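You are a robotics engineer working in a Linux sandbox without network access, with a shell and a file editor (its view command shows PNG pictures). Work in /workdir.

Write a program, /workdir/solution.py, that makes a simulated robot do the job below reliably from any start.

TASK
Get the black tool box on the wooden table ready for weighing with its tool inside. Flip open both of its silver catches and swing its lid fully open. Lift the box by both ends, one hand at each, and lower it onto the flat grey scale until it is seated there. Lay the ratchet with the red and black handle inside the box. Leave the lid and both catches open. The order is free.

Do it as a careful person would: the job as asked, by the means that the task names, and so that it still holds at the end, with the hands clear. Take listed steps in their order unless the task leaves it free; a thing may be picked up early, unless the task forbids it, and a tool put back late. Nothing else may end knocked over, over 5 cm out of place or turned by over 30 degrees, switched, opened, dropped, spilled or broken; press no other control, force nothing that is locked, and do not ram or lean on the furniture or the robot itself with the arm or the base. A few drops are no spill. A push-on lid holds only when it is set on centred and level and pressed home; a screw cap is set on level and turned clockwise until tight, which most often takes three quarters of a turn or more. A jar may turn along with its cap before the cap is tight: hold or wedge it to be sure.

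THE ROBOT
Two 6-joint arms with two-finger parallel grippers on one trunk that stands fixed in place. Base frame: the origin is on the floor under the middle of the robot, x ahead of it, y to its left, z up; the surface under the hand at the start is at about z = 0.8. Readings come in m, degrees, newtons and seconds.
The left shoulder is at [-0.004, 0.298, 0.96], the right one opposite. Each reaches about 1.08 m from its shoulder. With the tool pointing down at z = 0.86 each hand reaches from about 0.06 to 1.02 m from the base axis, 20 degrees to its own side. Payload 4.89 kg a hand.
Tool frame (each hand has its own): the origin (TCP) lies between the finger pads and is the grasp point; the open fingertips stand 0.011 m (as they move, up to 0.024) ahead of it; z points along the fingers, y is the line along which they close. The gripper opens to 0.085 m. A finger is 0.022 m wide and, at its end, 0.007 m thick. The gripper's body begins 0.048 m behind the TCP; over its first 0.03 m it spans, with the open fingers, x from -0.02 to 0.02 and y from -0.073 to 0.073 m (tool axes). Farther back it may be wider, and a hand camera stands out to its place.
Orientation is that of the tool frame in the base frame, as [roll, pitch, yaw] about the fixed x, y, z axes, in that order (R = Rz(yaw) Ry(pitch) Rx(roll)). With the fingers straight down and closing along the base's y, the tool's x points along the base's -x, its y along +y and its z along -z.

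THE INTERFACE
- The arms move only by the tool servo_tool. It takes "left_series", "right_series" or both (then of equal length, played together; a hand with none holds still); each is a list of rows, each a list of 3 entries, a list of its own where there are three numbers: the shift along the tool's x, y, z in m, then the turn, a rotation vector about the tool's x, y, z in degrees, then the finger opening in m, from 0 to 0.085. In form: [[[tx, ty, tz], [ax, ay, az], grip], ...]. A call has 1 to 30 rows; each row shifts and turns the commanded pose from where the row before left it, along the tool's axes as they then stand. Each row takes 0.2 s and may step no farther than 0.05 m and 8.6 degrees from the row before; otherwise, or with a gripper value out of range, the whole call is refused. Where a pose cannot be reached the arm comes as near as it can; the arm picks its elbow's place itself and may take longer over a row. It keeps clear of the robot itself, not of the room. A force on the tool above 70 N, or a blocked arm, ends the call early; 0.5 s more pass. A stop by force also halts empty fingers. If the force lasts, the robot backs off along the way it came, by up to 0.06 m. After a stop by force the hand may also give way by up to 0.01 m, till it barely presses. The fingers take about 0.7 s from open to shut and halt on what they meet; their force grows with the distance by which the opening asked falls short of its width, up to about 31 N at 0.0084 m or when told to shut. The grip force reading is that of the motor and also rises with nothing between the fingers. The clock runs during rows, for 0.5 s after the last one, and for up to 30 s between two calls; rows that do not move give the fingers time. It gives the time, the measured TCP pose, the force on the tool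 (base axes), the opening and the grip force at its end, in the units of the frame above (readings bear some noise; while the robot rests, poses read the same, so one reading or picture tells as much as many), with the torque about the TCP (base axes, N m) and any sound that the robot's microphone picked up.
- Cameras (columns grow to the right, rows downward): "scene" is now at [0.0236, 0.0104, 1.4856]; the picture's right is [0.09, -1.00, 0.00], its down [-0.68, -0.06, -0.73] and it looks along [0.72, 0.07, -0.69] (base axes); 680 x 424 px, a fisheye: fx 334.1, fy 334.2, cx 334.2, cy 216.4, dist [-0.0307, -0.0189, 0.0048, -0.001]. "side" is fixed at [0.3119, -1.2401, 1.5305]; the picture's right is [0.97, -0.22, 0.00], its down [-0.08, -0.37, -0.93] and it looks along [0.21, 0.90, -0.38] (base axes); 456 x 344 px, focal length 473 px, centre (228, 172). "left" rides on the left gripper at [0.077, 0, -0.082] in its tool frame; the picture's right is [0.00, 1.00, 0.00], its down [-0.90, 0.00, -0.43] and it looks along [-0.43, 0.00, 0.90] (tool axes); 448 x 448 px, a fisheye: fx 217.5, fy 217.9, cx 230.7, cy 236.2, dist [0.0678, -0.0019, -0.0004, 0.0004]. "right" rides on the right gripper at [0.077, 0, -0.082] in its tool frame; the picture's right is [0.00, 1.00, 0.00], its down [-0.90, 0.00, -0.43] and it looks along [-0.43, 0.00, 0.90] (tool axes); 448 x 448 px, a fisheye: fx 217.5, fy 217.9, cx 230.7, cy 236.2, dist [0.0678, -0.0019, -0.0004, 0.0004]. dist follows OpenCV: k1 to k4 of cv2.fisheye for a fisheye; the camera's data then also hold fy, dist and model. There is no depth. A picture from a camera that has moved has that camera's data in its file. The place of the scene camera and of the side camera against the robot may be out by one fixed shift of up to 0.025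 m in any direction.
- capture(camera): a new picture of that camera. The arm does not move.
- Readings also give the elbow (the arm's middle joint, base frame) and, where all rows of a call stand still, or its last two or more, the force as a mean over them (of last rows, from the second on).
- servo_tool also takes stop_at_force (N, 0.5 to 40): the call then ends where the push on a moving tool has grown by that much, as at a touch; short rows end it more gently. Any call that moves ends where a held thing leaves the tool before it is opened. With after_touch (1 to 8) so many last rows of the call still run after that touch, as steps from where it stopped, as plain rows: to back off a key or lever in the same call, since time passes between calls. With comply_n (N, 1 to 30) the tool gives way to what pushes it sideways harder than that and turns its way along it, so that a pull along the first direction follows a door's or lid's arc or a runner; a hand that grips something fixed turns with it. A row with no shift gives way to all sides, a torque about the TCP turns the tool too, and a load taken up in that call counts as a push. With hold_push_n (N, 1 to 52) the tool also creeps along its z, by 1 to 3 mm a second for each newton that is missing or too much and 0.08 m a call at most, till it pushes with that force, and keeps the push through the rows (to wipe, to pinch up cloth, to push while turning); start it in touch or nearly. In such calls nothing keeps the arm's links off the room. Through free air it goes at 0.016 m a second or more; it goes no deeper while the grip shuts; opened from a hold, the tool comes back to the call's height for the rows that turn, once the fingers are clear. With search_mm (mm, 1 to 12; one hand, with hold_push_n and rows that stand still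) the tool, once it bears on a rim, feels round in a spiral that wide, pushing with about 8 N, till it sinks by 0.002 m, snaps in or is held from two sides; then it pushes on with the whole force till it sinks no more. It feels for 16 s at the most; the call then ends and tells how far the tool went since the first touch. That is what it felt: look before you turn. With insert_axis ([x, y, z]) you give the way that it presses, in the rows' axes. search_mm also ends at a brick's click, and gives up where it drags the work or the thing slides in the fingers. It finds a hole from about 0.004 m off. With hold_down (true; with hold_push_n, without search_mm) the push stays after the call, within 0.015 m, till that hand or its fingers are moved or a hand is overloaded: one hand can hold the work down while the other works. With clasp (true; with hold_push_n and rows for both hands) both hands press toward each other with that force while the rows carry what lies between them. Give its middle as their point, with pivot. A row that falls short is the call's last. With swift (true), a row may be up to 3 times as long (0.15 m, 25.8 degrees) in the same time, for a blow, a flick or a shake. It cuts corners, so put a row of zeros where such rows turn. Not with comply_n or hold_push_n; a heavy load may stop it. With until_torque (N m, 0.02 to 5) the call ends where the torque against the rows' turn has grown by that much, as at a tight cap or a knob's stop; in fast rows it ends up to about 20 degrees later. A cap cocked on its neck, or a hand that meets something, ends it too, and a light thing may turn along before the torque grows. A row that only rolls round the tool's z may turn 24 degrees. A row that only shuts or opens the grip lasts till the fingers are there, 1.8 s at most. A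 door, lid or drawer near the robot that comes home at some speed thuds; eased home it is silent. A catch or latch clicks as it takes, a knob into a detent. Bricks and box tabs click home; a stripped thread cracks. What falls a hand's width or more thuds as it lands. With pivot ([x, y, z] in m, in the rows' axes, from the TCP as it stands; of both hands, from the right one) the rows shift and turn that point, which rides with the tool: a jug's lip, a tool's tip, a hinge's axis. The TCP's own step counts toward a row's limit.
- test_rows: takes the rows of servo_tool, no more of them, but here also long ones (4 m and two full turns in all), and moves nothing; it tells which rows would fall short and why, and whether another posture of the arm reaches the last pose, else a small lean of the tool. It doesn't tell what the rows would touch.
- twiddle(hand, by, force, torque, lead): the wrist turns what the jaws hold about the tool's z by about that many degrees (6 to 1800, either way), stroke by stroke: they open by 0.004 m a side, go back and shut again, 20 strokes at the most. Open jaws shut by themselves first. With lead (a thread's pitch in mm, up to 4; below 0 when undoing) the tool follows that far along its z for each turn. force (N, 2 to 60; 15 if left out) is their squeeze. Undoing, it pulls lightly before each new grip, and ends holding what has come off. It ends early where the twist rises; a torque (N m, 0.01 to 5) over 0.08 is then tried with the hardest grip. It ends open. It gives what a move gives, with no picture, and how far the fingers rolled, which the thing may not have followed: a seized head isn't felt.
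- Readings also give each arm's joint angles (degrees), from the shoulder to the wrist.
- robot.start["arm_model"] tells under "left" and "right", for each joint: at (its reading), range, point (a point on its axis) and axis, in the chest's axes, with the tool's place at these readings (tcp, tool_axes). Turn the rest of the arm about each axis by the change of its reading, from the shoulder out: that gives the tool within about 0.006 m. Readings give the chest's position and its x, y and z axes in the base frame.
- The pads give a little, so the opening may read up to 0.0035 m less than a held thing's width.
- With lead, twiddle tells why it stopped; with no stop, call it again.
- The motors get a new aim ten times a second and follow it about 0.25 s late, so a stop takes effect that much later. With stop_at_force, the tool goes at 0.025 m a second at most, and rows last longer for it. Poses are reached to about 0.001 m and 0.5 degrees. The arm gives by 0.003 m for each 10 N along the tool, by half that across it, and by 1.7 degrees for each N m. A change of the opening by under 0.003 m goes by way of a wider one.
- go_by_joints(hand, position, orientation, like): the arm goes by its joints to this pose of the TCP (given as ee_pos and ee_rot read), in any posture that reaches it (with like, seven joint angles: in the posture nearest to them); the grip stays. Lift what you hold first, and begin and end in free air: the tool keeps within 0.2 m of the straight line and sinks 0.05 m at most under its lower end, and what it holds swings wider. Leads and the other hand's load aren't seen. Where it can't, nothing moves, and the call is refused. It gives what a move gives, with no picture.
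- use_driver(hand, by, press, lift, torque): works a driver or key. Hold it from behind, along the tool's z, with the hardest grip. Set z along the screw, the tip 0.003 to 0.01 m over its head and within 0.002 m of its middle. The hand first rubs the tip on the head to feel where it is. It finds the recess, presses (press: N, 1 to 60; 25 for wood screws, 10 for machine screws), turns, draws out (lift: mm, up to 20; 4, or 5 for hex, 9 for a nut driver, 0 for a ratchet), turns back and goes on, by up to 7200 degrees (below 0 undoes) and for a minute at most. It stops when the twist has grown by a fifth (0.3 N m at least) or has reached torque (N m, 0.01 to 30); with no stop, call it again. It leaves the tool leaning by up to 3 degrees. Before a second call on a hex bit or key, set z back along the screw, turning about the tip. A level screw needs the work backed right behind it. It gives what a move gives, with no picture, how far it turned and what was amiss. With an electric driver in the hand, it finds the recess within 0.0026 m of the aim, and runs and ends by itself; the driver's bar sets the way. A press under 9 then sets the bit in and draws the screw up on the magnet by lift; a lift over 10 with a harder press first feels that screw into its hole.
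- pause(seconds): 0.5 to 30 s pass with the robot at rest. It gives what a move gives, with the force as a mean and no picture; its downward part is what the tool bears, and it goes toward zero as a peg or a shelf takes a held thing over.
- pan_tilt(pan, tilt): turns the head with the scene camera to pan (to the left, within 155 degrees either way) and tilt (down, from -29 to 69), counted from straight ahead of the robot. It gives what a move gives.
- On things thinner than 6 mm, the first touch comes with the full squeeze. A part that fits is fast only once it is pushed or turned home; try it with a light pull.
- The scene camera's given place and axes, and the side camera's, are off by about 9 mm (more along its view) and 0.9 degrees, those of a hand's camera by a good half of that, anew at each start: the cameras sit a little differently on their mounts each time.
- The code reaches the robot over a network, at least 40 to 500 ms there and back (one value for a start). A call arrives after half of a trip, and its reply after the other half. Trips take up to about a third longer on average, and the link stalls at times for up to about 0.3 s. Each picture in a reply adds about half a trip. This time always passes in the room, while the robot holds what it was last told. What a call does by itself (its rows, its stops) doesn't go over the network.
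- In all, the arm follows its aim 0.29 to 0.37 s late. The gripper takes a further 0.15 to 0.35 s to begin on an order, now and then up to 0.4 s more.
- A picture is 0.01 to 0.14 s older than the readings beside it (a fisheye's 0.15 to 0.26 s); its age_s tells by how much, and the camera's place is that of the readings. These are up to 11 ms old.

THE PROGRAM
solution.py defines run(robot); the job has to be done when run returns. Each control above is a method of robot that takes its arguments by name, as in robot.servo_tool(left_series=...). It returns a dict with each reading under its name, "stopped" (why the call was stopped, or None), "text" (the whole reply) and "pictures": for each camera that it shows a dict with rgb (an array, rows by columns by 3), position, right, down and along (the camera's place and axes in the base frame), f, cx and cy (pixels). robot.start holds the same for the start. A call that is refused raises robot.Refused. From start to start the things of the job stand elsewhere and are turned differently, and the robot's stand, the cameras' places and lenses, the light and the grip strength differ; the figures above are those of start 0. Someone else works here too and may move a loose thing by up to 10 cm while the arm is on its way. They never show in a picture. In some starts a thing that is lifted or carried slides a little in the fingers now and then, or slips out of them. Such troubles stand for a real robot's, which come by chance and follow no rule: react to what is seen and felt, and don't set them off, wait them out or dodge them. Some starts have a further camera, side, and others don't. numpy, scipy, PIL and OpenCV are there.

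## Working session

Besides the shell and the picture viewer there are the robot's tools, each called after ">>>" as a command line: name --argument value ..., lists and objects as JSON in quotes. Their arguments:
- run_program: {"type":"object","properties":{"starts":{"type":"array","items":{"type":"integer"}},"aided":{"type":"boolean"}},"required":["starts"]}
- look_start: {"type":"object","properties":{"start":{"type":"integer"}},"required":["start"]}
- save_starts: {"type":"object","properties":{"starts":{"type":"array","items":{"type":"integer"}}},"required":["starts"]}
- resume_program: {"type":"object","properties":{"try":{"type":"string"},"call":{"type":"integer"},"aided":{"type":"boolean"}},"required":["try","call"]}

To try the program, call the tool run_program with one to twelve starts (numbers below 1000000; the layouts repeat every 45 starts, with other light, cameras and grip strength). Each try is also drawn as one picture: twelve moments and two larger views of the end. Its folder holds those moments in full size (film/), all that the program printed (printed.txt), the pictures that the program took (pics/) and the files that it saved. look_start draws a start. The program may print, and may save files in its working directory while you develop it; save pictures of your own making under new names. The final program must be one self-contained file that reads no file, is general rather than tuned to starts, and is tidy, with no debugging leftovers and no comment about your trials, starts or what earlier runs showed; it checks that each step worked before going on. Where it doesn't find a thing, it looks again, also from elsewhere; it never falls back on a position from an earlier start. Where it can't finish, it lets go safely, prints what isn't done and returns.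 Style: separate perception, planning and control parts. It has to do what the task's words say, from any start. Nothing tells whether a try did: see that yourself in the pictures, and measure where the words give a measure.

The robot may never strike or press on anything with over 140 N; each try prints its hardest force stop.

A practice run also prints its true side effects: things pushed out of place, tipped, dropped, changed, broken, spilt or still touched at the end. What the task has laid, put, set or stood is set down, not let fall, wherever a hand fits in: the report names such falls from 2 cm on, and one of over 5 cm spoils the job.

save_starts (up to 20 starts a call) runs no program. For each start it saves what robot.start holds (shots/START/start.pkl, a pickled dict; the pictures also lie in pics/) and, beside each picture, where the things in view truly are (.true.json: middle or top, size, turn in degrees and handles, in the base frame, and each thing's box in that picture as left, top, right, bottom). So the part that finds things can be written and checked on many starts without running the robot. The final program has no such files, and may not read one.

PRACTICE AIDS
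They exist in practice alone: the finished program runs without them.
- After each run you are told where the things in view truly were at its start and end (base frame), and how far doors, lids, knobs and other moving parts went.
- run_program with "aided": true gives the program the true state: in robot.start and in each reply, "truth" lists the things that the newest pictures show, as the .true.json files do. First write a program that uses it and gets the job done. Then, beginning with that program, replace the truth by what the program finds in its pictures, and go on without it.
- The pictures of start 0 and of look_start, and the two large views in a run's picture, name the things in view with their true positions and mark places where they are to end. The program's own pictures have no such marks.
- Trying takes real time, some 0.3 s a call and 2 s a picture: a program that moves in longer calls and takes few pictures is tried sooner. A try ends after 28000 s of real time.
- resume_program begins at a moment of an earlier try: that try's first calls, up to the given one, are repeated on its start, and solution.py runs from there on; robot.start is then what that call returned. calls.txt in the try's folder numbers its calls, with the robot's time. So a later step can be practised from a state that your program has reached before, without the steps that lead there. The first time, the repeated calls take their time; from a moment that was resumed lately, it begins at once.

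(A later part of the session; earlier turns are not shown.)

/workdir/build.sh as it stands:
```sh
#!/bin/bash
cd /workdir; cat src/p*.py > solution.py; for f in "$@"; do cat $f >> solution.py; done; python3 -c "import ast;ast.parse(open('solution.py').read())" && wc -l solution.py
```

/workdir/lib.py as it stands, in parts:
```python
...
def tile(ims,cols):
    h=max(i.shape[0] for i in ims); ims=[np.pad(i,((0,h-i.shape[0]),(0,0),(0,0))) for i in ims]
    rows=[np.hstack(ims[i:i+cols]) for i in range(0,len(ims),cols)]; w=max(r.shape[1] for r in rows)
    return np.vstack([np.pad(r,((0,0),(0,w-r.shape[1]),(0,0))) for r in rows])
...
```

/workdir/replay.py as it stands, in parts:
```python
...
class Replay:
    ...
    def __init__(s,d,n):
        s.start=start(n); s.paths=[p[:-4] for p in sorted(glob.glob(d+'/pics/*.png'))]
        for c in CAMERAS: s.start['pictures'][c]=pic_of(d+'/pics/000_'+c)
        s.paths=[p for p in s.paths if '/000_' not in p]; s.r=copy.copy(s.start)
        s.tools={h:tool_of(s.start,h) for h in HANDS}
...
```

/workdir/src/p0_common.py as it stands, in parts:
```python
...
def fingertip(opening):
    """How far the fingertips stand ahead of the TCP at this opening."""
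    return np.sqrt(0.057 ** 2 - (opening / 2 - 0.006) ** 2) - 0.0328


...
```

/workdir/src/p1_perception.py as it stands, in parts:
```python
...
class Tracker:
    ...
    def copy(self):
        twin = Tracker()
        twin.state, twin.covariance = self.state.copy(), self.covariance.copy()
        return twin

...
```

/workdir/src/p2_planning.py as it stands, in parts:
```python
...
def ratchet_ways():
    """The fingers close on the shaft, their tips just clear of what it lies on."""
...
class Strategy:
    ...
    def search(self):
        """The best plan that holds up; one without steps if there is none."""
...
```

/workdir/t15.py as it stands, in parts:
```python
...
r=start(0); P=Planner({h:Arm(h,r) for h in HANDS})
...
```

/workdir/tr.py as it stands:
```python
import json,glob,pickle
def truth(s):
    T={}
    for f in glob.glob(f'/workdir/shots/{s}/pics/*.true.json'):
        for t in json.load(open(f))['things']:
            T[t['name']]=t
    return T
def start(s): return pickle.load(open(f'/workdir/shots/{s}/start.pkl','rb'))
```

View /workdir/runs/029_start130/film.png

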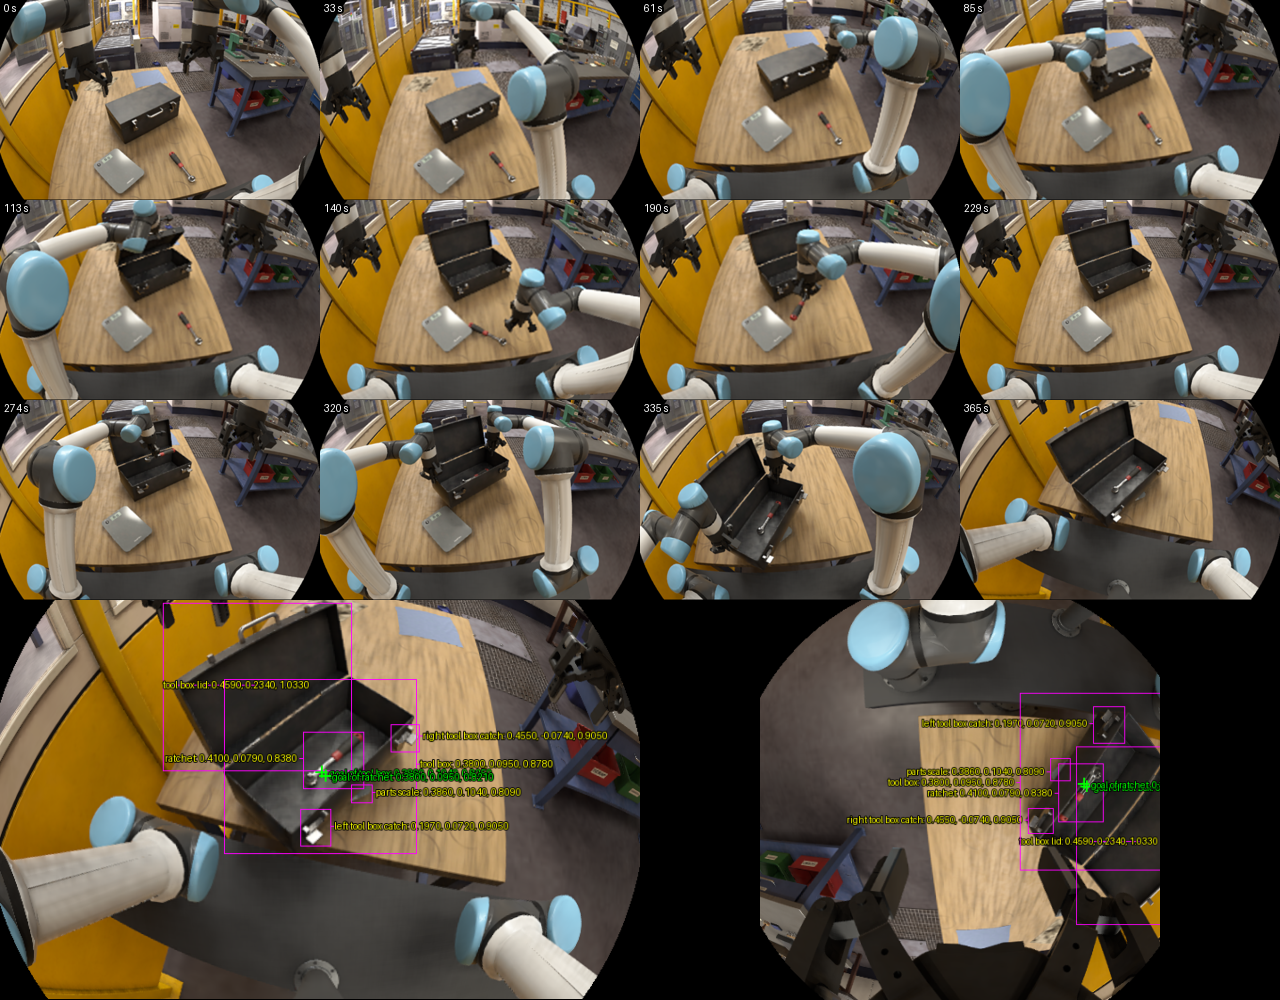

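```bash
cd /workdir; python3 - <<'E'
from lib import *
d='runs/029_start130/pics/'
cv2.imwrite('/tmp/a.png',tile([cv2.imread(d+n+'.png') for n in ('074_right','076_right','088_right','089_scene','101_right','105_left')],3))
E
cat mkresume.py; ./build.sh dev.py
```

```text
# writes dev3.py: restores what the job knew at a call of an earlier try
from lib import *
d,n,s=sys.argv[1],int(sys.argv[2]),int(sys.argv[3])
rec=[r for r in records(d) if r['n']<=n][-1]; r0=start(s%45 if s>59 else s)
blob=dict(world=rec['world'],state=rec['state'],cov=rec['cov'],woods=rec['woods'],model=r0['arm_model'])
open('dev3.py','w').write('''
# ---- experiment: resume
_B = _pickle.loads(%r)
def run(robot):
    robot.start.setdefault("arm_model", _B["model"]); robot.start.setdefault("pictures", {})
    spy = _Spy(robot); job = Job(spy)
    vars(job.world).update(_B["world"]); job.eyes.tracker.state, job.eyes.tracker.covariance = _B["state"], _B["cov"]
    job.eyes.woods.update(_B["woods"]); job.knows_front = True; job.first_pictures = None
    job.let_go(); job.run(); print('calls', spy.n, 'clock', spy.clock)
'''%pickle.dumps(blob))
2351 solution.py
```

View /tmp/a.png

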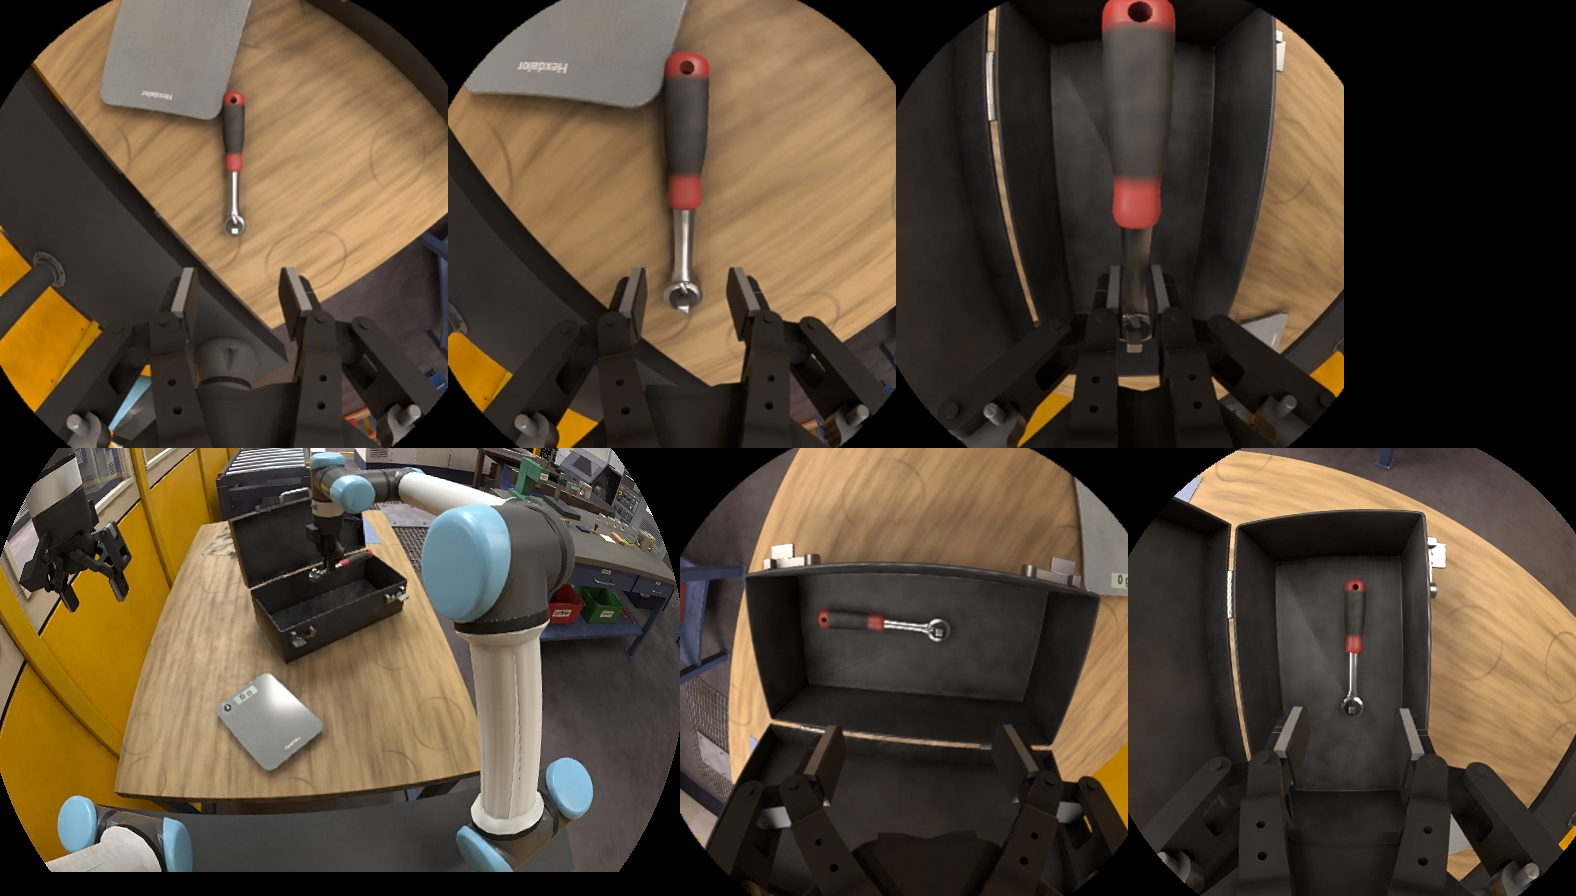

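>>> run_program --starts '[130]' --aided true

```text
start 130: the program ran to its end; ended at 250 s after 99 calls; force stops 0; side effects: none; picture: runs/030_start130/film.png
truly, at the start (base frame, m): left tool box catch middle [0.572, -0.007, 0.918], turned to 0.0 degrees (shut 0.0, open 80.0); right tool box catch middle [0.688, -0.237, 0.918], turned to 0.0 degrees (shut 0.0, open 80.0); tool box lid middle [0.726, -0.074, 0.952], turned to -0.0 degrees (shut 0.0, open 105.0); tool box middle [0.729, -0.072, 0.86], turned 27.0 degrees; parts scale middle [0.386, 0.104, 0.809], turned 128.0 degrees; ratchet middle [0.353, -0.205, 0.816], turned -161.0 degrees
truly, at the end (base frame, m): left tool box catch middle [0.198, 0.07, 0.905], turned to 80.0 degrees (shut 0.0, open 80.0); right tool box catch middle [0.457, -0.074, 0.905], turned to 80.0 degrees (shut 0.0, open 80.0); tool box lid middle [0.458, 0.234, 1.033], turned to 105.0 degrees (shut 0.0, open 105.0); tool box middle [0.381, 0.095, 0.878], turned 61.0 degrees; parts scale middle [0.386, 0.104, 0.809], turned 128.0 degrees; ratchet middle [0.408, 0.082, 0.838], turned 151.0 degrees; inside of the tool box top [0.381, 0.095, 0.821], turned 61.0 degrees
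truly, parts that move: left tool box catch turns from 0 (shut) to 80 (open) degrees: 0 at the start, 0 to 80 on the way, 80 at the end; right tool box catch turns from 0 (shut) to 80 (open) degrees: 0 at the start, 0 to 80 on the way, 80 at the end; tool box lid turns from 0 (shut) to 105 (open) degrees: -0 at the start, -0 to 105 on the way, 105 at the end; parts scale tare button slides from 0 (shut) to 2 (open) mm: -0 at the start, -0 to -0 on the way, -0 at the end
plan: open ratchet carryS(-0.00,0.01,-67) 1s
The open box stands on the scale with the ratchet in it.
calls 99 clock 249.0
```

```bash
cd /workdir; cat > dev4.py <<'E'


def run(robot):
    print(robot.start["text"])
E
./build.sh dev4.py
```

```text
2284 solution.py
```

>>> resume_program --try "029_start130" --call 68 --aided true

```text
start 130: the program ran to its end; ended at 207 s after 0 calls; force stops 0; side effects: ratchet was dropped, not set down; ratchet was let fall 12 cm into its place; picture: runs/031_start130/film.png
truly, at the start (base frame, m): left tool box catch middle [0.572, -0.007, 0.918], turned to 0.0 degrees (shut 0.0, open 80.0); right tool box catch middle [0.688, -0.237, 0.918], turned to 0.0 degrees (shut 0.0, open 80.0); tool box lid middle [0.726, -0.074, 0.952], turned to -0.0 degrees (shut 0.0, open 105.0); tool box middle [0.729, -0.072, 0.86], turned 27.0 degrees; parts scale middle [0.386, 0.104, 0.809], turned 128.0 degrees; ratchet middle [0.353, -0.205, 0.816], turned -161.0 degrees
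truly, at the end (base frame, m): left tool box catch middle [0.565, 0.009, 0.887], turned to 80.0 degrees (shut 0.0, open 80.0); right tool box catch middle [0.699, -0.256, 0.887], turned to 80.0 degrees (shut 0.0, open 80.0); tool box lid middle [0.873, -0.002, 1.015], turned to 105.0 degrees (shut 0.0, open 105.0); tool box middle [0.731, -0.074, 0.86], turned 27.0 degrees; parts scale middle [0.386, 0.104, 0.809], turned 128.0 degrees; ratchet middle [0.736, -0.129, 0.82], turned 113.0 degrees; inside of the tool box top [0.731, -0.074, 0.803], turned 27.0 degrees; parts scale tare button middle [0.419, 0.201, 0.819], slid to -0.0 (shut 0.0, open 0.002)
truly, parts that move: left tool box catch turns from 0 (shut) to 80 (open) degrees: 0 at the start, 0 to 80 on the way, 80 at the end; right tool box catch turns from 0 (shut) to 80 (open) degrees: 0 at the start, 0 to 80 on the way, 80 at the end; tool box lid turns from 0 (shut) to 105 (open) degrees: -0 at the start, -0 to 105 on the way, 105 at the end; parts scale tare button slides from 0 (shut) to 2 (open) mm: -0 at the start, -0 to -0 on the way, -0 at the end
clock: 206.4
left_ee_pos: [0.3045, 0.2721, 1.2623]
left_ee_rot: [179.9, -0.2, -180.0]
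left_contact_force: [-0.6, 0.0, -0.4]
left_wrist_torque: [0.03, -0.04, 0.0]
left_width: 0.0852
left_gripper_force: 0.0
left_joint angles: [3.3, -28.0, 0.0, 92.4, 64.1, 90.1, 3.3]
left_elbow: [-0.1408, 0.4264, 1.334]
right_ee_pos: [0.7306, -0.0715, 0.9488]
right_ee_rot: [179.8, 0.0, -63.0]
right_contact_force: [-0.5, 0.2, -0.6]
right_wrist_torque: [0.01, -0.02, -0.01]
right_width: 0.0003
right_gripper_force: 32.6
right_joint angles: [17.3, 38.8, 0.0, 66.1, 104.7, 90.1, -99.7]
right_elbow: [0.3096, -0.3318, 1.2909]
right joints allow a turn about the tool's z of: [270.0, -70.0]
chest position: [-0.0002, -0.0001, 0.96]
chest axes: [[1.0, 0.0, 0.0003], [0.0, 1.0, 0.0], [-0.0003, 0.0, 1.0]]
head pan, tilt: [-5.7, 49.7]
stopped in row 11 (right hand): the held thing left the tool; the commanded pose is now the measured one
```

```bash
cd /workdir; for f in runs/*/trace.txt; do python3 - $f <<'E'
import sys,re
L=open(sys.argv[1]).read().split('\n')
for i,l in enumerate(L):
    if 'left the tool' in l and l.startswith('  #'):
        prev=[x for x in L[:i] if x.startswith(('Skills.','Porter.','Job.'))][-1]
        nxt=[x for x in L[i:] if x.startswith('Eyes.search_ratchet')][:1]
        print(sys.argv[1].split('/')[1],prev,'|',l[:75],'|',nxt[0][19:] if nxt else '')
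E
done 2>/dev/null | cut -c1-230
```

```text
011_start3 Skills.pick left |   #56 t163 n26 l [ 0.579 -0.15   1.021] F[-1.3  0.3 -0.3] M[ 0.04  0.   -0. |  -> True in=False (0.5344 -0.1237 -5.2) err(3.4 -4.8 -0.2)
012_start23 Skills.pick right |   #51 t152 n19 r [ 0.473 -0.101  1.072] F[-0.1 -0.4 -0.7] M[-0.02 -0.03  0. |  -> True in=False (0.4590 -0.1204 179.2) err(8.0 0.6 1.2)
012_start31 Skills.pick right |   #76 t211 n25 r [ 0.661 -0.11   0.99 ] F[0.3 0.1 0.6] M[-0.01 -0.03  0.01] |  -> True in=False (0.6131 -0.1457 5.6) err(0.1 0.3 -0.4)
012_start43 Porter.leave |   #36 t125 n6 l [0.655 0.216 0.926] F[ 0.8 -0.3 -0.8] M[0.04 0.02 0.  ] w0. |  -> True in=False (0.4911 -0.2092 78.4) err(-0.9 -3.3 -0.6)
013_start17 Porter.leave |   #34 t90 n5 l [0.845 0.117 0.928] F[ 1.7 -0.7 -0.1] M[0.02 0.03 0.08] w0.0 |  -> True in=False (0.6637 0.2745 -65.3) err(-1.3 2.5 -1.3)
013_start25 Porter.leave |   #37 t105 n7 l [0.66  0.212 0.946] F[ 0.   1.  -0.3] M[0.03 0.01 0.07] w0. |  -> True in=False (0.4207 -0.2464 141.4) err(2.7 -3.4 0.4)
013_start44 Skills.pick right |   #105 t266 n21 r [ 0.535 -0.27   1.017] F[-0.8 -0.3 -0.1] M[ 0.05 -0.02  0 |  -> True in=False (0.4539 -0.2812 -22.5) err(0.9 -1.2 0.5)
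013_start5 Porter.take |   #121 t350 n10 l [0.742 0.202 0.951] F[-0.9  0.8  0.7] M[ 0.    0.02 -0.03 |  -> True in=True (0.5935 0.0191 61.1) err(-2.5 -3.9 2.1)
013_start8 Porter.leave |   #35 t106 n5 l [0.845 0.119 0.929] F[ 1.5 -0.1 -0.4] M[-0.04  0.02  0.03]  |  -> True in=False (0.6435 0.2779 103.1) err(0.5 -3.1 0.1)
015_start62 Porter.leave |   #33 t92 n5 l [0.846 0.118 0.928] F[ 3.8  0.  -2.1] M[0.08 0.09 0.17] w0.0 |  -> True in=False (0.6652 0.2718 -66.0)
015_start65 Porter.take |   #71 t225 n14 l [0.822 0.345 0.953] F[ 0.1  0.3 -0.2] M[ 0.03  0.01 -0.01] |  -> False in=True (0.8014 0.1619 89.4)
015_start70 Porter.leave |   #36 t102 n7 l [0.661 0.212 0.946] F[ 0.2 -0.5  0. ] M[-0.03  0.03  0.01]  |  -> True in=False (0.4175 -0.2442 141.0)
016_start72 Porter.take |   #130 t376 n6 l [0.427 0.152 0.95 ] F[-0.2  0.1 -0.5] M[0.   0.02 0.03] w0 |  -> True in=False (0.4974 -0.2313 110.2)
016_start73 Porter.take |   #74 t208 n12 l [0.959 0.427 0.957] F[-1.1 -1.2 -0.3] M[-0.01  0.01  0.03] |  -> False in=True (0.8135 0.2128 63.1)
016_start75 Skills.pick right |   #137 t345 n28 r [ 0.745 -0.223  1.044] F[-0.6  0.   1.2] M[ 0.01  0.   -0 |  -> False in=False (0.8064 -0.1583 -148.1)
016_start77 Skills.pick right |   #85 t246 n29 r [ 0.394 -0.041  1.139] F[ 0.   0.  -0.4] M[-0.04  0.01 -0. |  -> True in=False (0.5064 -0.0689 124.5)
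016_start82 Porter.leave |   #34 t98 n6 l [0.663 0.066 0.919] F[ 0.6  2.  -0.4] M[0.08 0.04 0.09] w0.0 |  -> True in=False (0.3338 -0.0058 -166.5)
017_start87 Skills.pick right |   #79 t204 n29 r [ 0.471 -0.101  0.978] F[-0.1  0.   0. ] M[ 0.02 -0.03  0. |  -> True in=False (0.4923 -0.1586 171.8)
017_start88 Porter.leave |   #39 t131 n6 l [0.649 0.306 0.921] F[-0.3 -0.6  0.7] M[ 0.01 -0.02 -0.02]  |  -> True in=False (0.4906 -0.2072 78.7)
017_start91 Porter.leave |   #30 t113 n5 l [0.745 0.413 0.944] F[ 0.  -0.2 -0.4] M[0.04 0.01 0.05] w0. |  -> True in=False (0.4133 -0.1667 127.5)
018_start6 Skills._swing_flat left |   #59 t175 n14 l [0.628 0.215 0.847] F[ 0.4 -0.1 -0.2] M[-0.04 -0.03  0.  ] |  -> True in=True (0.6255 0.1725 90.4) err(-2.5 2.5 3.4)
019_start31 Skills.pick right |   #52 t147 n25 r [ 0.372 -0.381  0.878] F[ 0.2 -0.1 -0.3] M[-0.02 -0.01  0. |  -> True in=False (0.4211 -0.3687 -129.7) err(-4.9 -2.7 -2.7)
021_start12 Job.let_go |   #12 t191 n12 r [ 0.419 -0.297  0.85 ] F[-0.1  0.2  0.6] M[ 0.   -0.01  0. |  -> True in=False (0.3903 -0.3077 -159.0) err(-1.7 0.3 -1.0)
021_start12 Job.let_go |   #22 t222 n12 r [ 0.42  -0.298  0.85 ] F[0.2 0.3 0.2] M[-0.01  0.01 -0.01] |  -> True in=False (0.3904 -0.3076 -159.0) err(-1.6 0.4 -1.0)
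021_start12 Job.let_go |   #32 t253 n12 r [ 0.422 -0.297  0.85 ] F[0.3 0.1 0.1] M[ 0.04 -0.05  0.01] |  -> True in=False (0.3904 -0.3072 -157.9) err(-1.6 0.8 0.1)
021_start12 Job.let_go |   #52 t321 n12 r [ 0.428 -0.296  0.851] F[-0.1 -0.1 -0.4] M[0.01 0.06 0.01] |  -> True in=False (0.3931 -0.3093 -159.0) err(0.1 0.7 -0.0)
021_start12 Job.let_go |   #62 t355 n12 r [ 0.437 -0.293  0.852] F[ 0.3 -0.6  0.5] M[0.01 0.01 0.01] |  -> True in=False (0.3925 -0.3092 -159.8) err(-0.5 0.8 -0.8)
021_start12 Job.let_go |   #82 t423 n12 l [ 0.429 -0.296  0.851] F[ 0.8 -0.4 -0.4] M[0.04 0.02 0.01] |  -> True in=False (0.3931 -0.3093 -159.0) err(0.1 0.7 -0.0)
027_start98 Porter.leave |   #34 t100 n5 l [0.844 0.119 0.929] F[ 1.5 -0.4 -1. ] M[0.04 0.05 0.05] w0. |  -> True in=False (0.6395 0.2857 103.5) err(-3.5 4.7 0.5)
027_start98 Skills.pick left |   #109 t268 n21 l [0.644 0.305 0.98 ] F[0.9 1.2 0. ] M[-0.04  0.03  0.04] w |  -> True in=False (0.6709 0.2873 116.2) err(-5.1 5.3 -0.8)
027_start98 Skills.pick left |   #125 t306 n22 l [0.667 0.309 0.995] F[ 0.2 -0.5 -1.2] M[-0.01  0.04  0.01 |  -> True in=False (0.6743 0.2784 114.0) err(-5.7 4.4 0.0)
028_start109 Skills.pick right |   #84 t220 n25 r [ 0.756 -0.238  0.878] F[ 1.3  0.4 -0.5] M[ 0.02  0.05 -0. |  -> True in=False (0.7596 -0.2035 -98.2)
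028_start109 Skills.pick right |   #101 t265 n21 r [ 0.757 -0.233  0.878] F[ 0.4 -1.4 -0.1] M[0.   0.01 0.   |  -> True in=False (0.7608 -0.2018 -97.5)
028_start109 Skills.pick right |   #117 t312 n27 r [ 0.64  -0.273  1.122] F[ 0.1  0.6 -1.4] M[0.01 0.07 0.01 |  -> True in=False (0.6413 -0.2390 -63.0)
028_start110 Skills.pick left |   #49 t162 n8 l [ 0.574 -0.123  0.844] F[0.2 0.3 0.2] M[0.03 0.01 0.02] w0. |  -> True in=False (0.5938 -0.1546 123.4)
028_start115 Porter.leave |   #42 t139 n9 l [ 0.714 -0.034  0.944] F[ 0.5  0.9 -0.6] M[-0.01  0.01 -0.0 |  -> True in=False (0.4181 -0.2443 141.4)
028_start115 Skills.pick right |   #80 t248 n29 r [ 0.434 -0.214  0.969] F[0.1 0.3 0.7] M[ 0.02 -0.03  0.03] |  -> True in=False (0.4261 -0.2461 135.4)
```

```bash
cd /workdir; ls runs/030_start130/pics | grep png | tr '\n' ' '; grep -v Tracker.update runs/030_start130/trace.txt | cut -c1-200 | sed -n '/Skills.pick/,/Job.carry/p'; cat exp_slide.py | head -50
```

```text
000_left.png 000_right.png 000_scene.png 000_side.png 004_left.png 008_left.png 012_right.png 015_right.png 019_scene.png 020_left.png 021_right.png 024_right.png 034_left.png 044_left.png 056_left.png 057_scene.png 061_right.png 064_right.png 074_right.png 075_scene.png 082_right.png 086_scene.png 087_left.png 088_right.png 096_scene.png 098_scene.png 100_scene.png 102_scene.png 104_scene.png 115_scene.png 116_left.png 117_right.png 121_scene.png 122_left.png 123_right.png Skills.pick right
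  #47 t142 n1 r [ 0.321 -0.216  0.879] F[-0.2 -0.1 -0.3] M[-0.03  0.    0.03] w0.0322 
  #48 t145 n6 r [ 0.323 -0.216  0.829] F[0.1 0.1 0.1] M[ 0.03  0.02 -0.03] w0.0322 
  #49 t147 n1 r [ 0.323 -0.216  0.829] F[-0.7 -0.2  0.3] M[ 0.05 -0.07  0.01] w0.0155 
  #50 t149 n7 r [ 0.321 -0.215  0.843] F[ 0.  -0.2 -2.3] M[ 0.01  0.04 -0.02] w0.0155 
  #51 t150 n3 r [ 0.322 -0.215  0.879] F[-0.8  0.3 -2.4] M[ 0.   -0.01 -0.02] w0.0155 
  #52 t155 n17 r [ 0.574 -0.139  1.022] F[ 0.2  0.2 -2.1] M[ 0.04  0.   -0.02] w0.0155 
  #53 t159 n16 r [ 0.73  -0.07   0.988] F[ 0.1  0.2 -2.6] M[ 0.01  0.   -0.01] w0.0155 
  #54 pic right
  #55 pic scene
Eyes.follow_box -> True lid 105 (0.7298 -0.0721 27.0) err(-0.2 0.9 -0.0) sp0.8
Skills.lay right
  #56 t161 n1 r [ 0.731 -0.07   0.988] F[ 0.4 -0.5 -1.9] M[-0.03 -0.02  0.01] w0.0155 
  #57 t165 n17 r [ 0.729 -0.069  0.904] F[ 0.5 -0.2 -1. ] M[ 0.01 -0.02  0.02] w0.0155 
  #58 t169 n16 r [ 0.73  -0.07   0.833] F[-0.6  0.  -2.2] M[-0.02 -0.05  0.01] w0.0155 ['stopped in row 16 (right hand): the force on the tool changed by as much as was asked; the commanded pose now '
  #59 t171 n1 r [ 0.73  -0.07   0.833] F[-0.3 -0.  -0.6] M[-0.02  0.03 -0.01] w0.0315 
  #60 t174 n14 r [ 0.73  -0.072  1.028] F[-0.3 -0.1 -0.1] M[ 0.04  0.   -0.02] w0.0315 
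  #61 pic right
Eyes.search_ratchet -> True in=True (0.7435 -0.0980 118.1) err(-1.5 0.0 1.1)
Job.carry

# ---- experiment: does a slide on the table ahead of a proper carry count as a side effect?
_ps2 = plan_steps; _S = {'done': False}
_route = route; _bear = Job.bear
def _slide_bear(self, porter, way, watch):
    if _S.get('now'):
        _S['now'] = False; porter.sliding = True
        for st in filled([way[0], way[-1]], 0.05, 15.0)[1:]: porter.shift(st, 0.008)
        return None
    return _bear(self, porter, way, watch)
Job.bear = _slide_bear
def plan_steps(planner, world):
    if not _S['done']:
        _S['done'] = True
        for (x, y), move in (((0.68, 0.17), (0.0, -0.08, 0)), ((0.73, -0.07), (0.02, 0.05, -45)), ((0.76, 0.13), (-0.03, -0.0, -13))):
            if np.hypot(world.box[0, 3] - x, world.box[1, 3] - y) < 0.02:
                goal = flat_pose(world.box[0, 3] + move[0], world.box[1, 3] + move[1], yaw_of(world.box) + move[2])
                _S['now'] = True; print('SLIDE', move); return [Step('carry', goal)]
    return _ps2(planner, world)
```

```bash
cd /workdir; for f in runs/0{11,12,13,15,16,17,19,27,28}*/trace.txt; do python3 - $f <<'E'
import sys,re
L=open(sys.argv[1]).read().split('\n')
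i=0; out=[]
for i,l in enumerate(L):
    if l.startswith('Skills.pick'):
        rows=[]
        for x in L[i+1:]:
            if x.startswith(('Job.','SETBACK')): break
            m=re.match(r'\s+#(\d+) t(\d+) n(\d+) . \[([^\]]*)\].* w([\d.]+)(.*)',x)
            if m: rows.append((int(m[2]),float(m[4].split()[2]),float(m[5]),'left the tool' in m[6]))
        ws=[r[2] for r in rows[3:] if r[2]<0.03]
        if any(r[3] for r in rows) or (ws and max(ws)-min(ws)>0.0006):
            print(sys.argv[1].split('/')[1],' '.join('%d:%.2f/%.1f%s'%(r[0]-rows[2][0],r[1]-0.8,r[2]*1000,'!'*r[3]) for r in rows[2:]))
E
done 2>/dev/null | cut -c1-250
```

```text
011_start3 0:0.04/15.6 2:0.08/15.6 5:0.22/0.1!
012_start23 0:0.04/15.9 1:0.08/15.9 6:0.27/0.0!
012_start31 0:0.04/15.5 1:0.08/15.5 7:0.16/15.5 13:0.19/0.0!
013_start44 0:0.04/16.1 1:0.08/16.1 4:0.22/0.1!
016_start74 0:0.03/15.4 3:0.04/15.4 4:0.08/15.4 12:0.47/15.4 19:0.20/14.7 21:0.20/14.7 26:0.12/14.7 30:0.05/14.7 31:0.05/32.2 35:0.24/32.2
016_start75 0:0.03/15.9 2:0.04/15.9 3:0.08/15.9 7:0.24/0.4!
016_start77 0:0.03/15.7 2:0.04/15.7 4:0.08/15.7 11:0.18/15.7 17:0.31/15.7 20:0.34/0.1!
016_start77 0:0.03/14.9 2:0.04/14.9 3:0.08/14.9 8:0.22/14.9 12:0.19/14.9 14:0.19/14.9 18:0.10/14.9 23:0.03/14.2 24:0.03/31.4 28:0.23/31.4
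017_start87 0:0.03/15.8 2:0.04/15.8 3:0.08/15.8 6:0.18/0.1!
019_start31 0:0.03/21.5 3:0.04/15.5 4:0.08/0.0 5:0.08/0.0!
027_start98 0:0.03/15.2 2:0.04/15.2 3:0.08/15.2 5:0.18/0.0!
027_start98 0:0.03/15.2 2:0.04/15.2 3:0.08/14.8 5:0.19/0.1!
028_start109 0:0.03/15.3 2:0.04/15.3 4:0.08/3.6 5:0.08/0.0!
028_start109 0:0.03/15.3 2:0.04/15.3 4:0.08/0.0 5:0.08/0.0!
028_start109 0:0.03/15.8 2:0.04/15.8 3:0.08/15.8 8:0.32/0.0!
028_start110 0:0.03/15.0 3:0.04/0.0!
028_start115 0:0.02/15.4 3:0.04/15.4 5:0.08/15.4 7:0.17/0.0!
```

```bash
cd /workdir; python3 - <<'E'
from lib import *
fs=['runs/029_start130/pics/088_right','runs/030_start130/pics/074_right','runs/029_start130/pics/116_left']
cv2.imwrite('/tmp/a.png',tile([cv2.resize(cv2.imread(f+'.png')[:400,130:350],None,fx=2.4,fy=2.4,interpolation=cv2.INTER_CUBIC) for f in fs],3))
E
```

```text
(no output)
```

View /tmp/a.png

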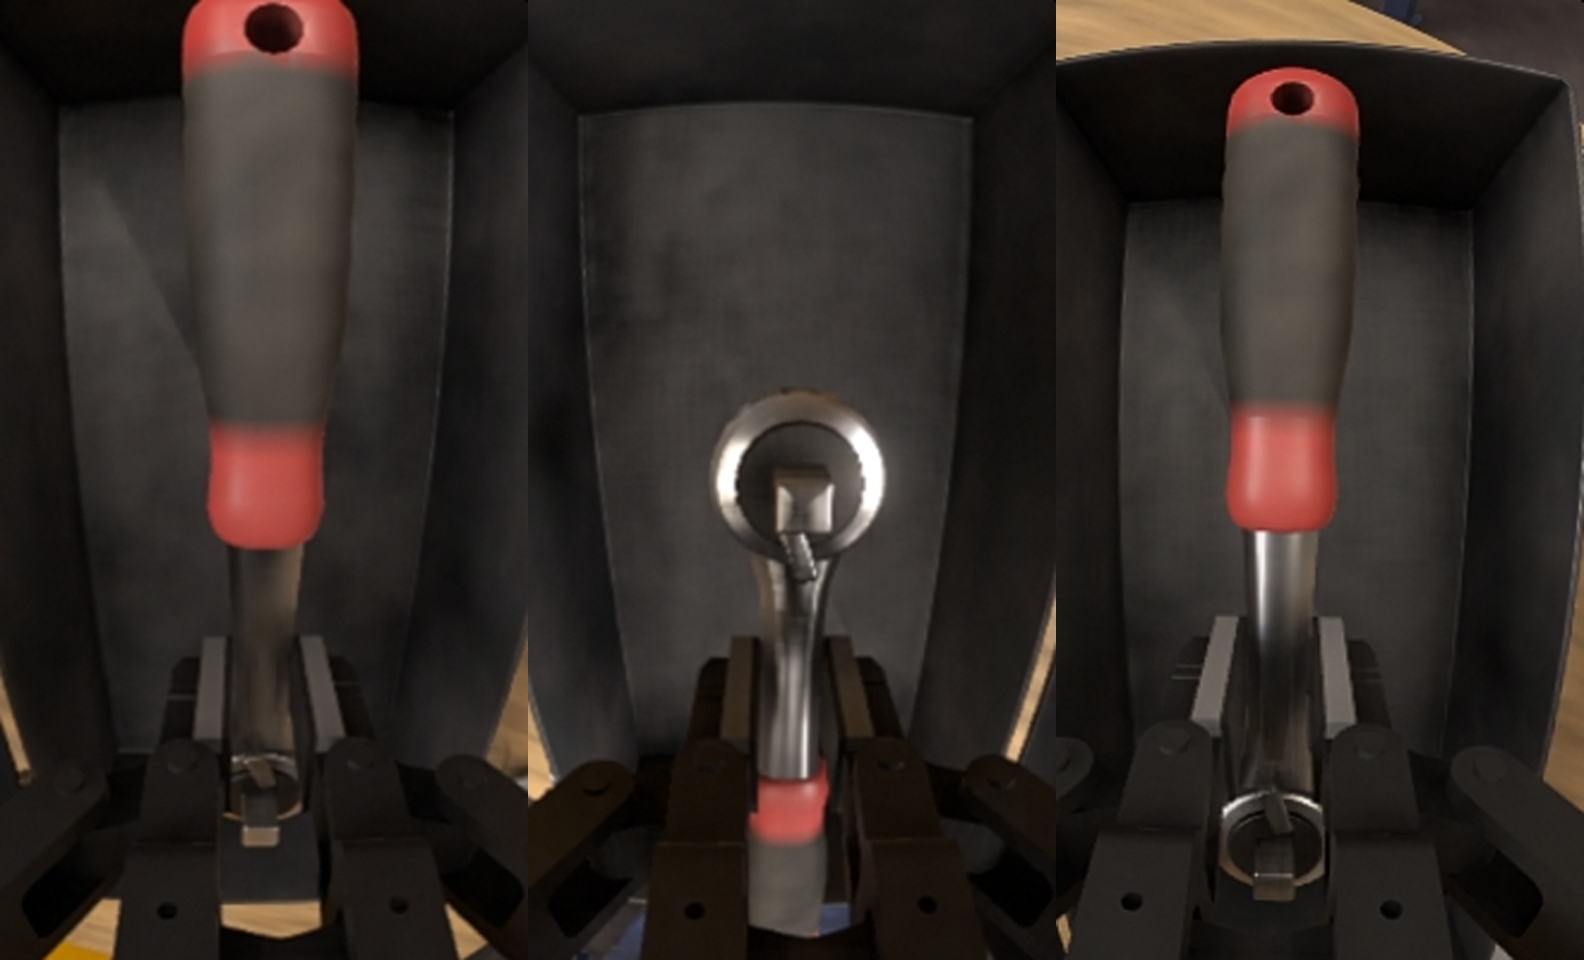

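```bash
cd /workdir; cat > t25.py <<'E'
from lib import *
import os,re
ims=[]
for d in sorted(glob.glob('runs/0[12][0-9]_start*')):
    if not re.match(r'runs/0(15|16|17|24|28|29)',d): continue
    fs=sorted(glob.glob(d+'/pics/*.png')); got=0
    for a,b,c in zip(fs,fs[1:],fs[2:]+['999_x']):
        na,nb,nc=(int(os.path.basename(f)[:3]) for f in (a,b,c))
        if nb==na+1 and b.endswith('scene.png') and not a.endswith('scene.png') and nc!=nb+1 and na>0:
            im=cv2.imread(a); c=im[:400,190:280].astype(int)
            if ((c[...,2]>1.7*c[...,1])&(c[...,2]>90)&(c[...,0]>0.7*c[...,1])).sum()>150:
                o=im[:420,180:290].copy(); cv2.putText(o,d.split('start')[1],(2,415),0,0.6,(0,255,0),2); ims.append(o)
print(len(ims))
ims.sort(key=lambda o:((o[:260,:,2].astype(int)>1.7*o[:260,:,1])&(o[:260,:,2]>90)).sum()>300)
cv2.imwrite('/tmp/a.png',tile(ims,18))
E
python3 t25.py
```

```text
67
```

View /tmp/a.png

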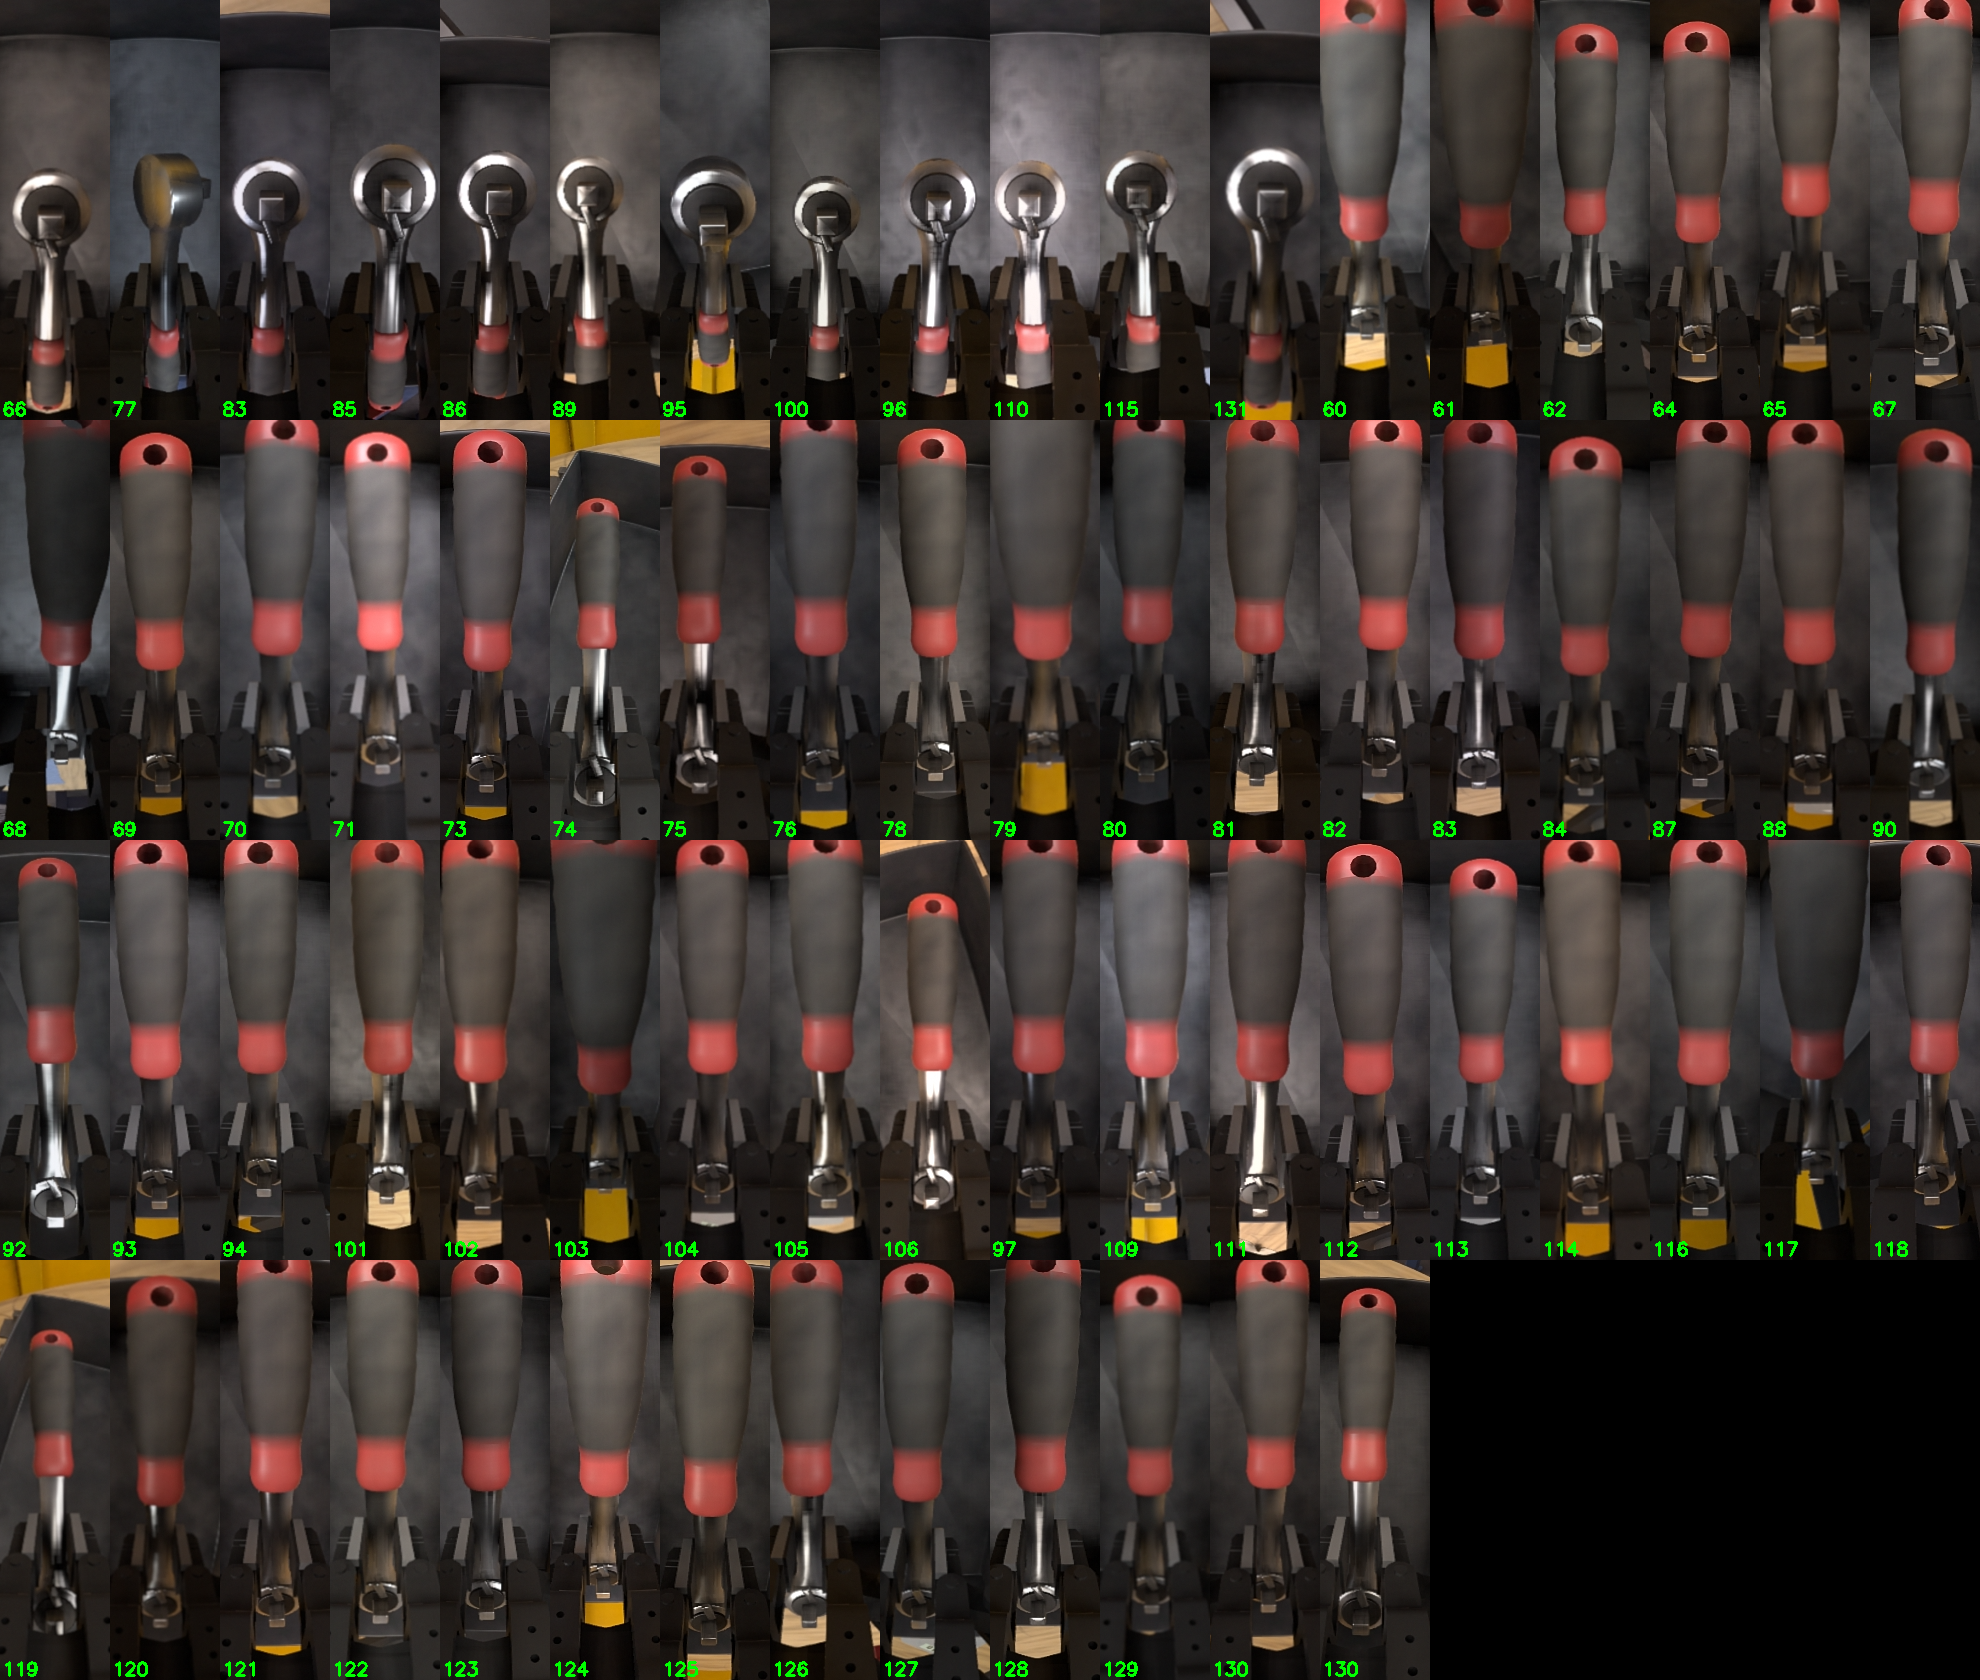

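```bash
cd /workdir; grep -H "Porter.lower" runs/0{11,12,13,15,16,17,25,27,28}*/trace.txt | python3 -c "
import sys,re
n=0
for l in sys.stdin:
    v=[float(x) for x in re.search(r'\[(.*)\]',l)[1].split()]; n+=1
    base=0.018 if min(v)>0.012 else 0
    if max(abs(x-base) for x in v)>0.0035: print(l.split('/')[1],v)
print(n)"; cat > t26.py <<'E'
from lib import *
for o in (0.012,0.0155,0.032,0.048,0.085): print(o,fingertip(o))
print(ratchet_ways().tools[:,1,:3,3])
E
python3 t26.py
```

```text
012_start23 [0.023, 0.028]
012_start31 [0.03, 0.018]
012_start43 [0.013, 0.027]
013_start17 [0.023, 0.016]
013_start19 [0.0, 0.005]
013_start19 [0.018, 0.024]
013_start41 [0.023, 0.017]
013_start44 [-0.006, 0.0]
013_start44 [0.032, 0.026]
013_start5 [0.047, 0.003]
013_start5 [0.018, 0.023]
015_start64 [-0.001, 0.008]
015_start64 [0.001, 0.015]
015_start65 [0.049, 0.007]
015_start71 [0.023, 0.019]
016_start72 [0.005, 0.004]
016_start72 [0.046, 0.02]
016_start72 [0.001, 0.007]
016_start72 [0.018, 0.028]
016_start72 [0.008, 0.011]
016_start72 [0.026, 0.019]
016_start72 [0.025, 0.025]
016_start72 [0.019, 0.026]
016_start72 [0.02, 0.004]
016_start72 [0.025, 0.029]
016_start72 [0.024, 0.025]
016_start73 [0.05, 0.049]
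016_start74 [0.02, -0.0]
016_start74 [-0.0, 0.023]
016_start74 [0.0, 0.018]
016_start74 [0.026, 0.022]
016_start75 [0.019, -0.0]
016_start77 [0.026, 0.019]
016_start77 [0.013, -0.0]
016_start77 [0.022, 0.022]
016_start82 [0.018, 0.023]
017_start87 [0.032, 0.04]
017_start88 [0.001, 0.005]
017_start89 [-0.007, 0.001]
017_start94 [0.023, 0.018]
017_start95 [0.018, 0.024]
027_start99 [0.036, 0.019]
028_start109 [0.004, 0.014]
028_start109 [0.023, 0.018]
028_start114 [0.025, 0.022]
028_start115 [0.023, 0.022]
028_start116 [0.023, 0.016]
028_start118 [0.033, 0.027]
125
0.012 0.0242
0.0155 0.024173129631432394
0.032 0.0233159513863928
0.048 0.02128326913195984
0.085 0.010980703511935481
[[0.035  0.     0.0282]
 [0.035  0.     0.0282]
 [0.0309 0.     0.0294]
 [0.0309 0.     0.0294]
 [0.0391 0.     0.0294]
 [0.0391 0.     0.0294]
 [0.0275 0.     0.029 ]
 [0.0275 0.     0.029 ]
 [0.0425 0.     0.029 ]
 [0.0425 0.     0.029 ]]
```

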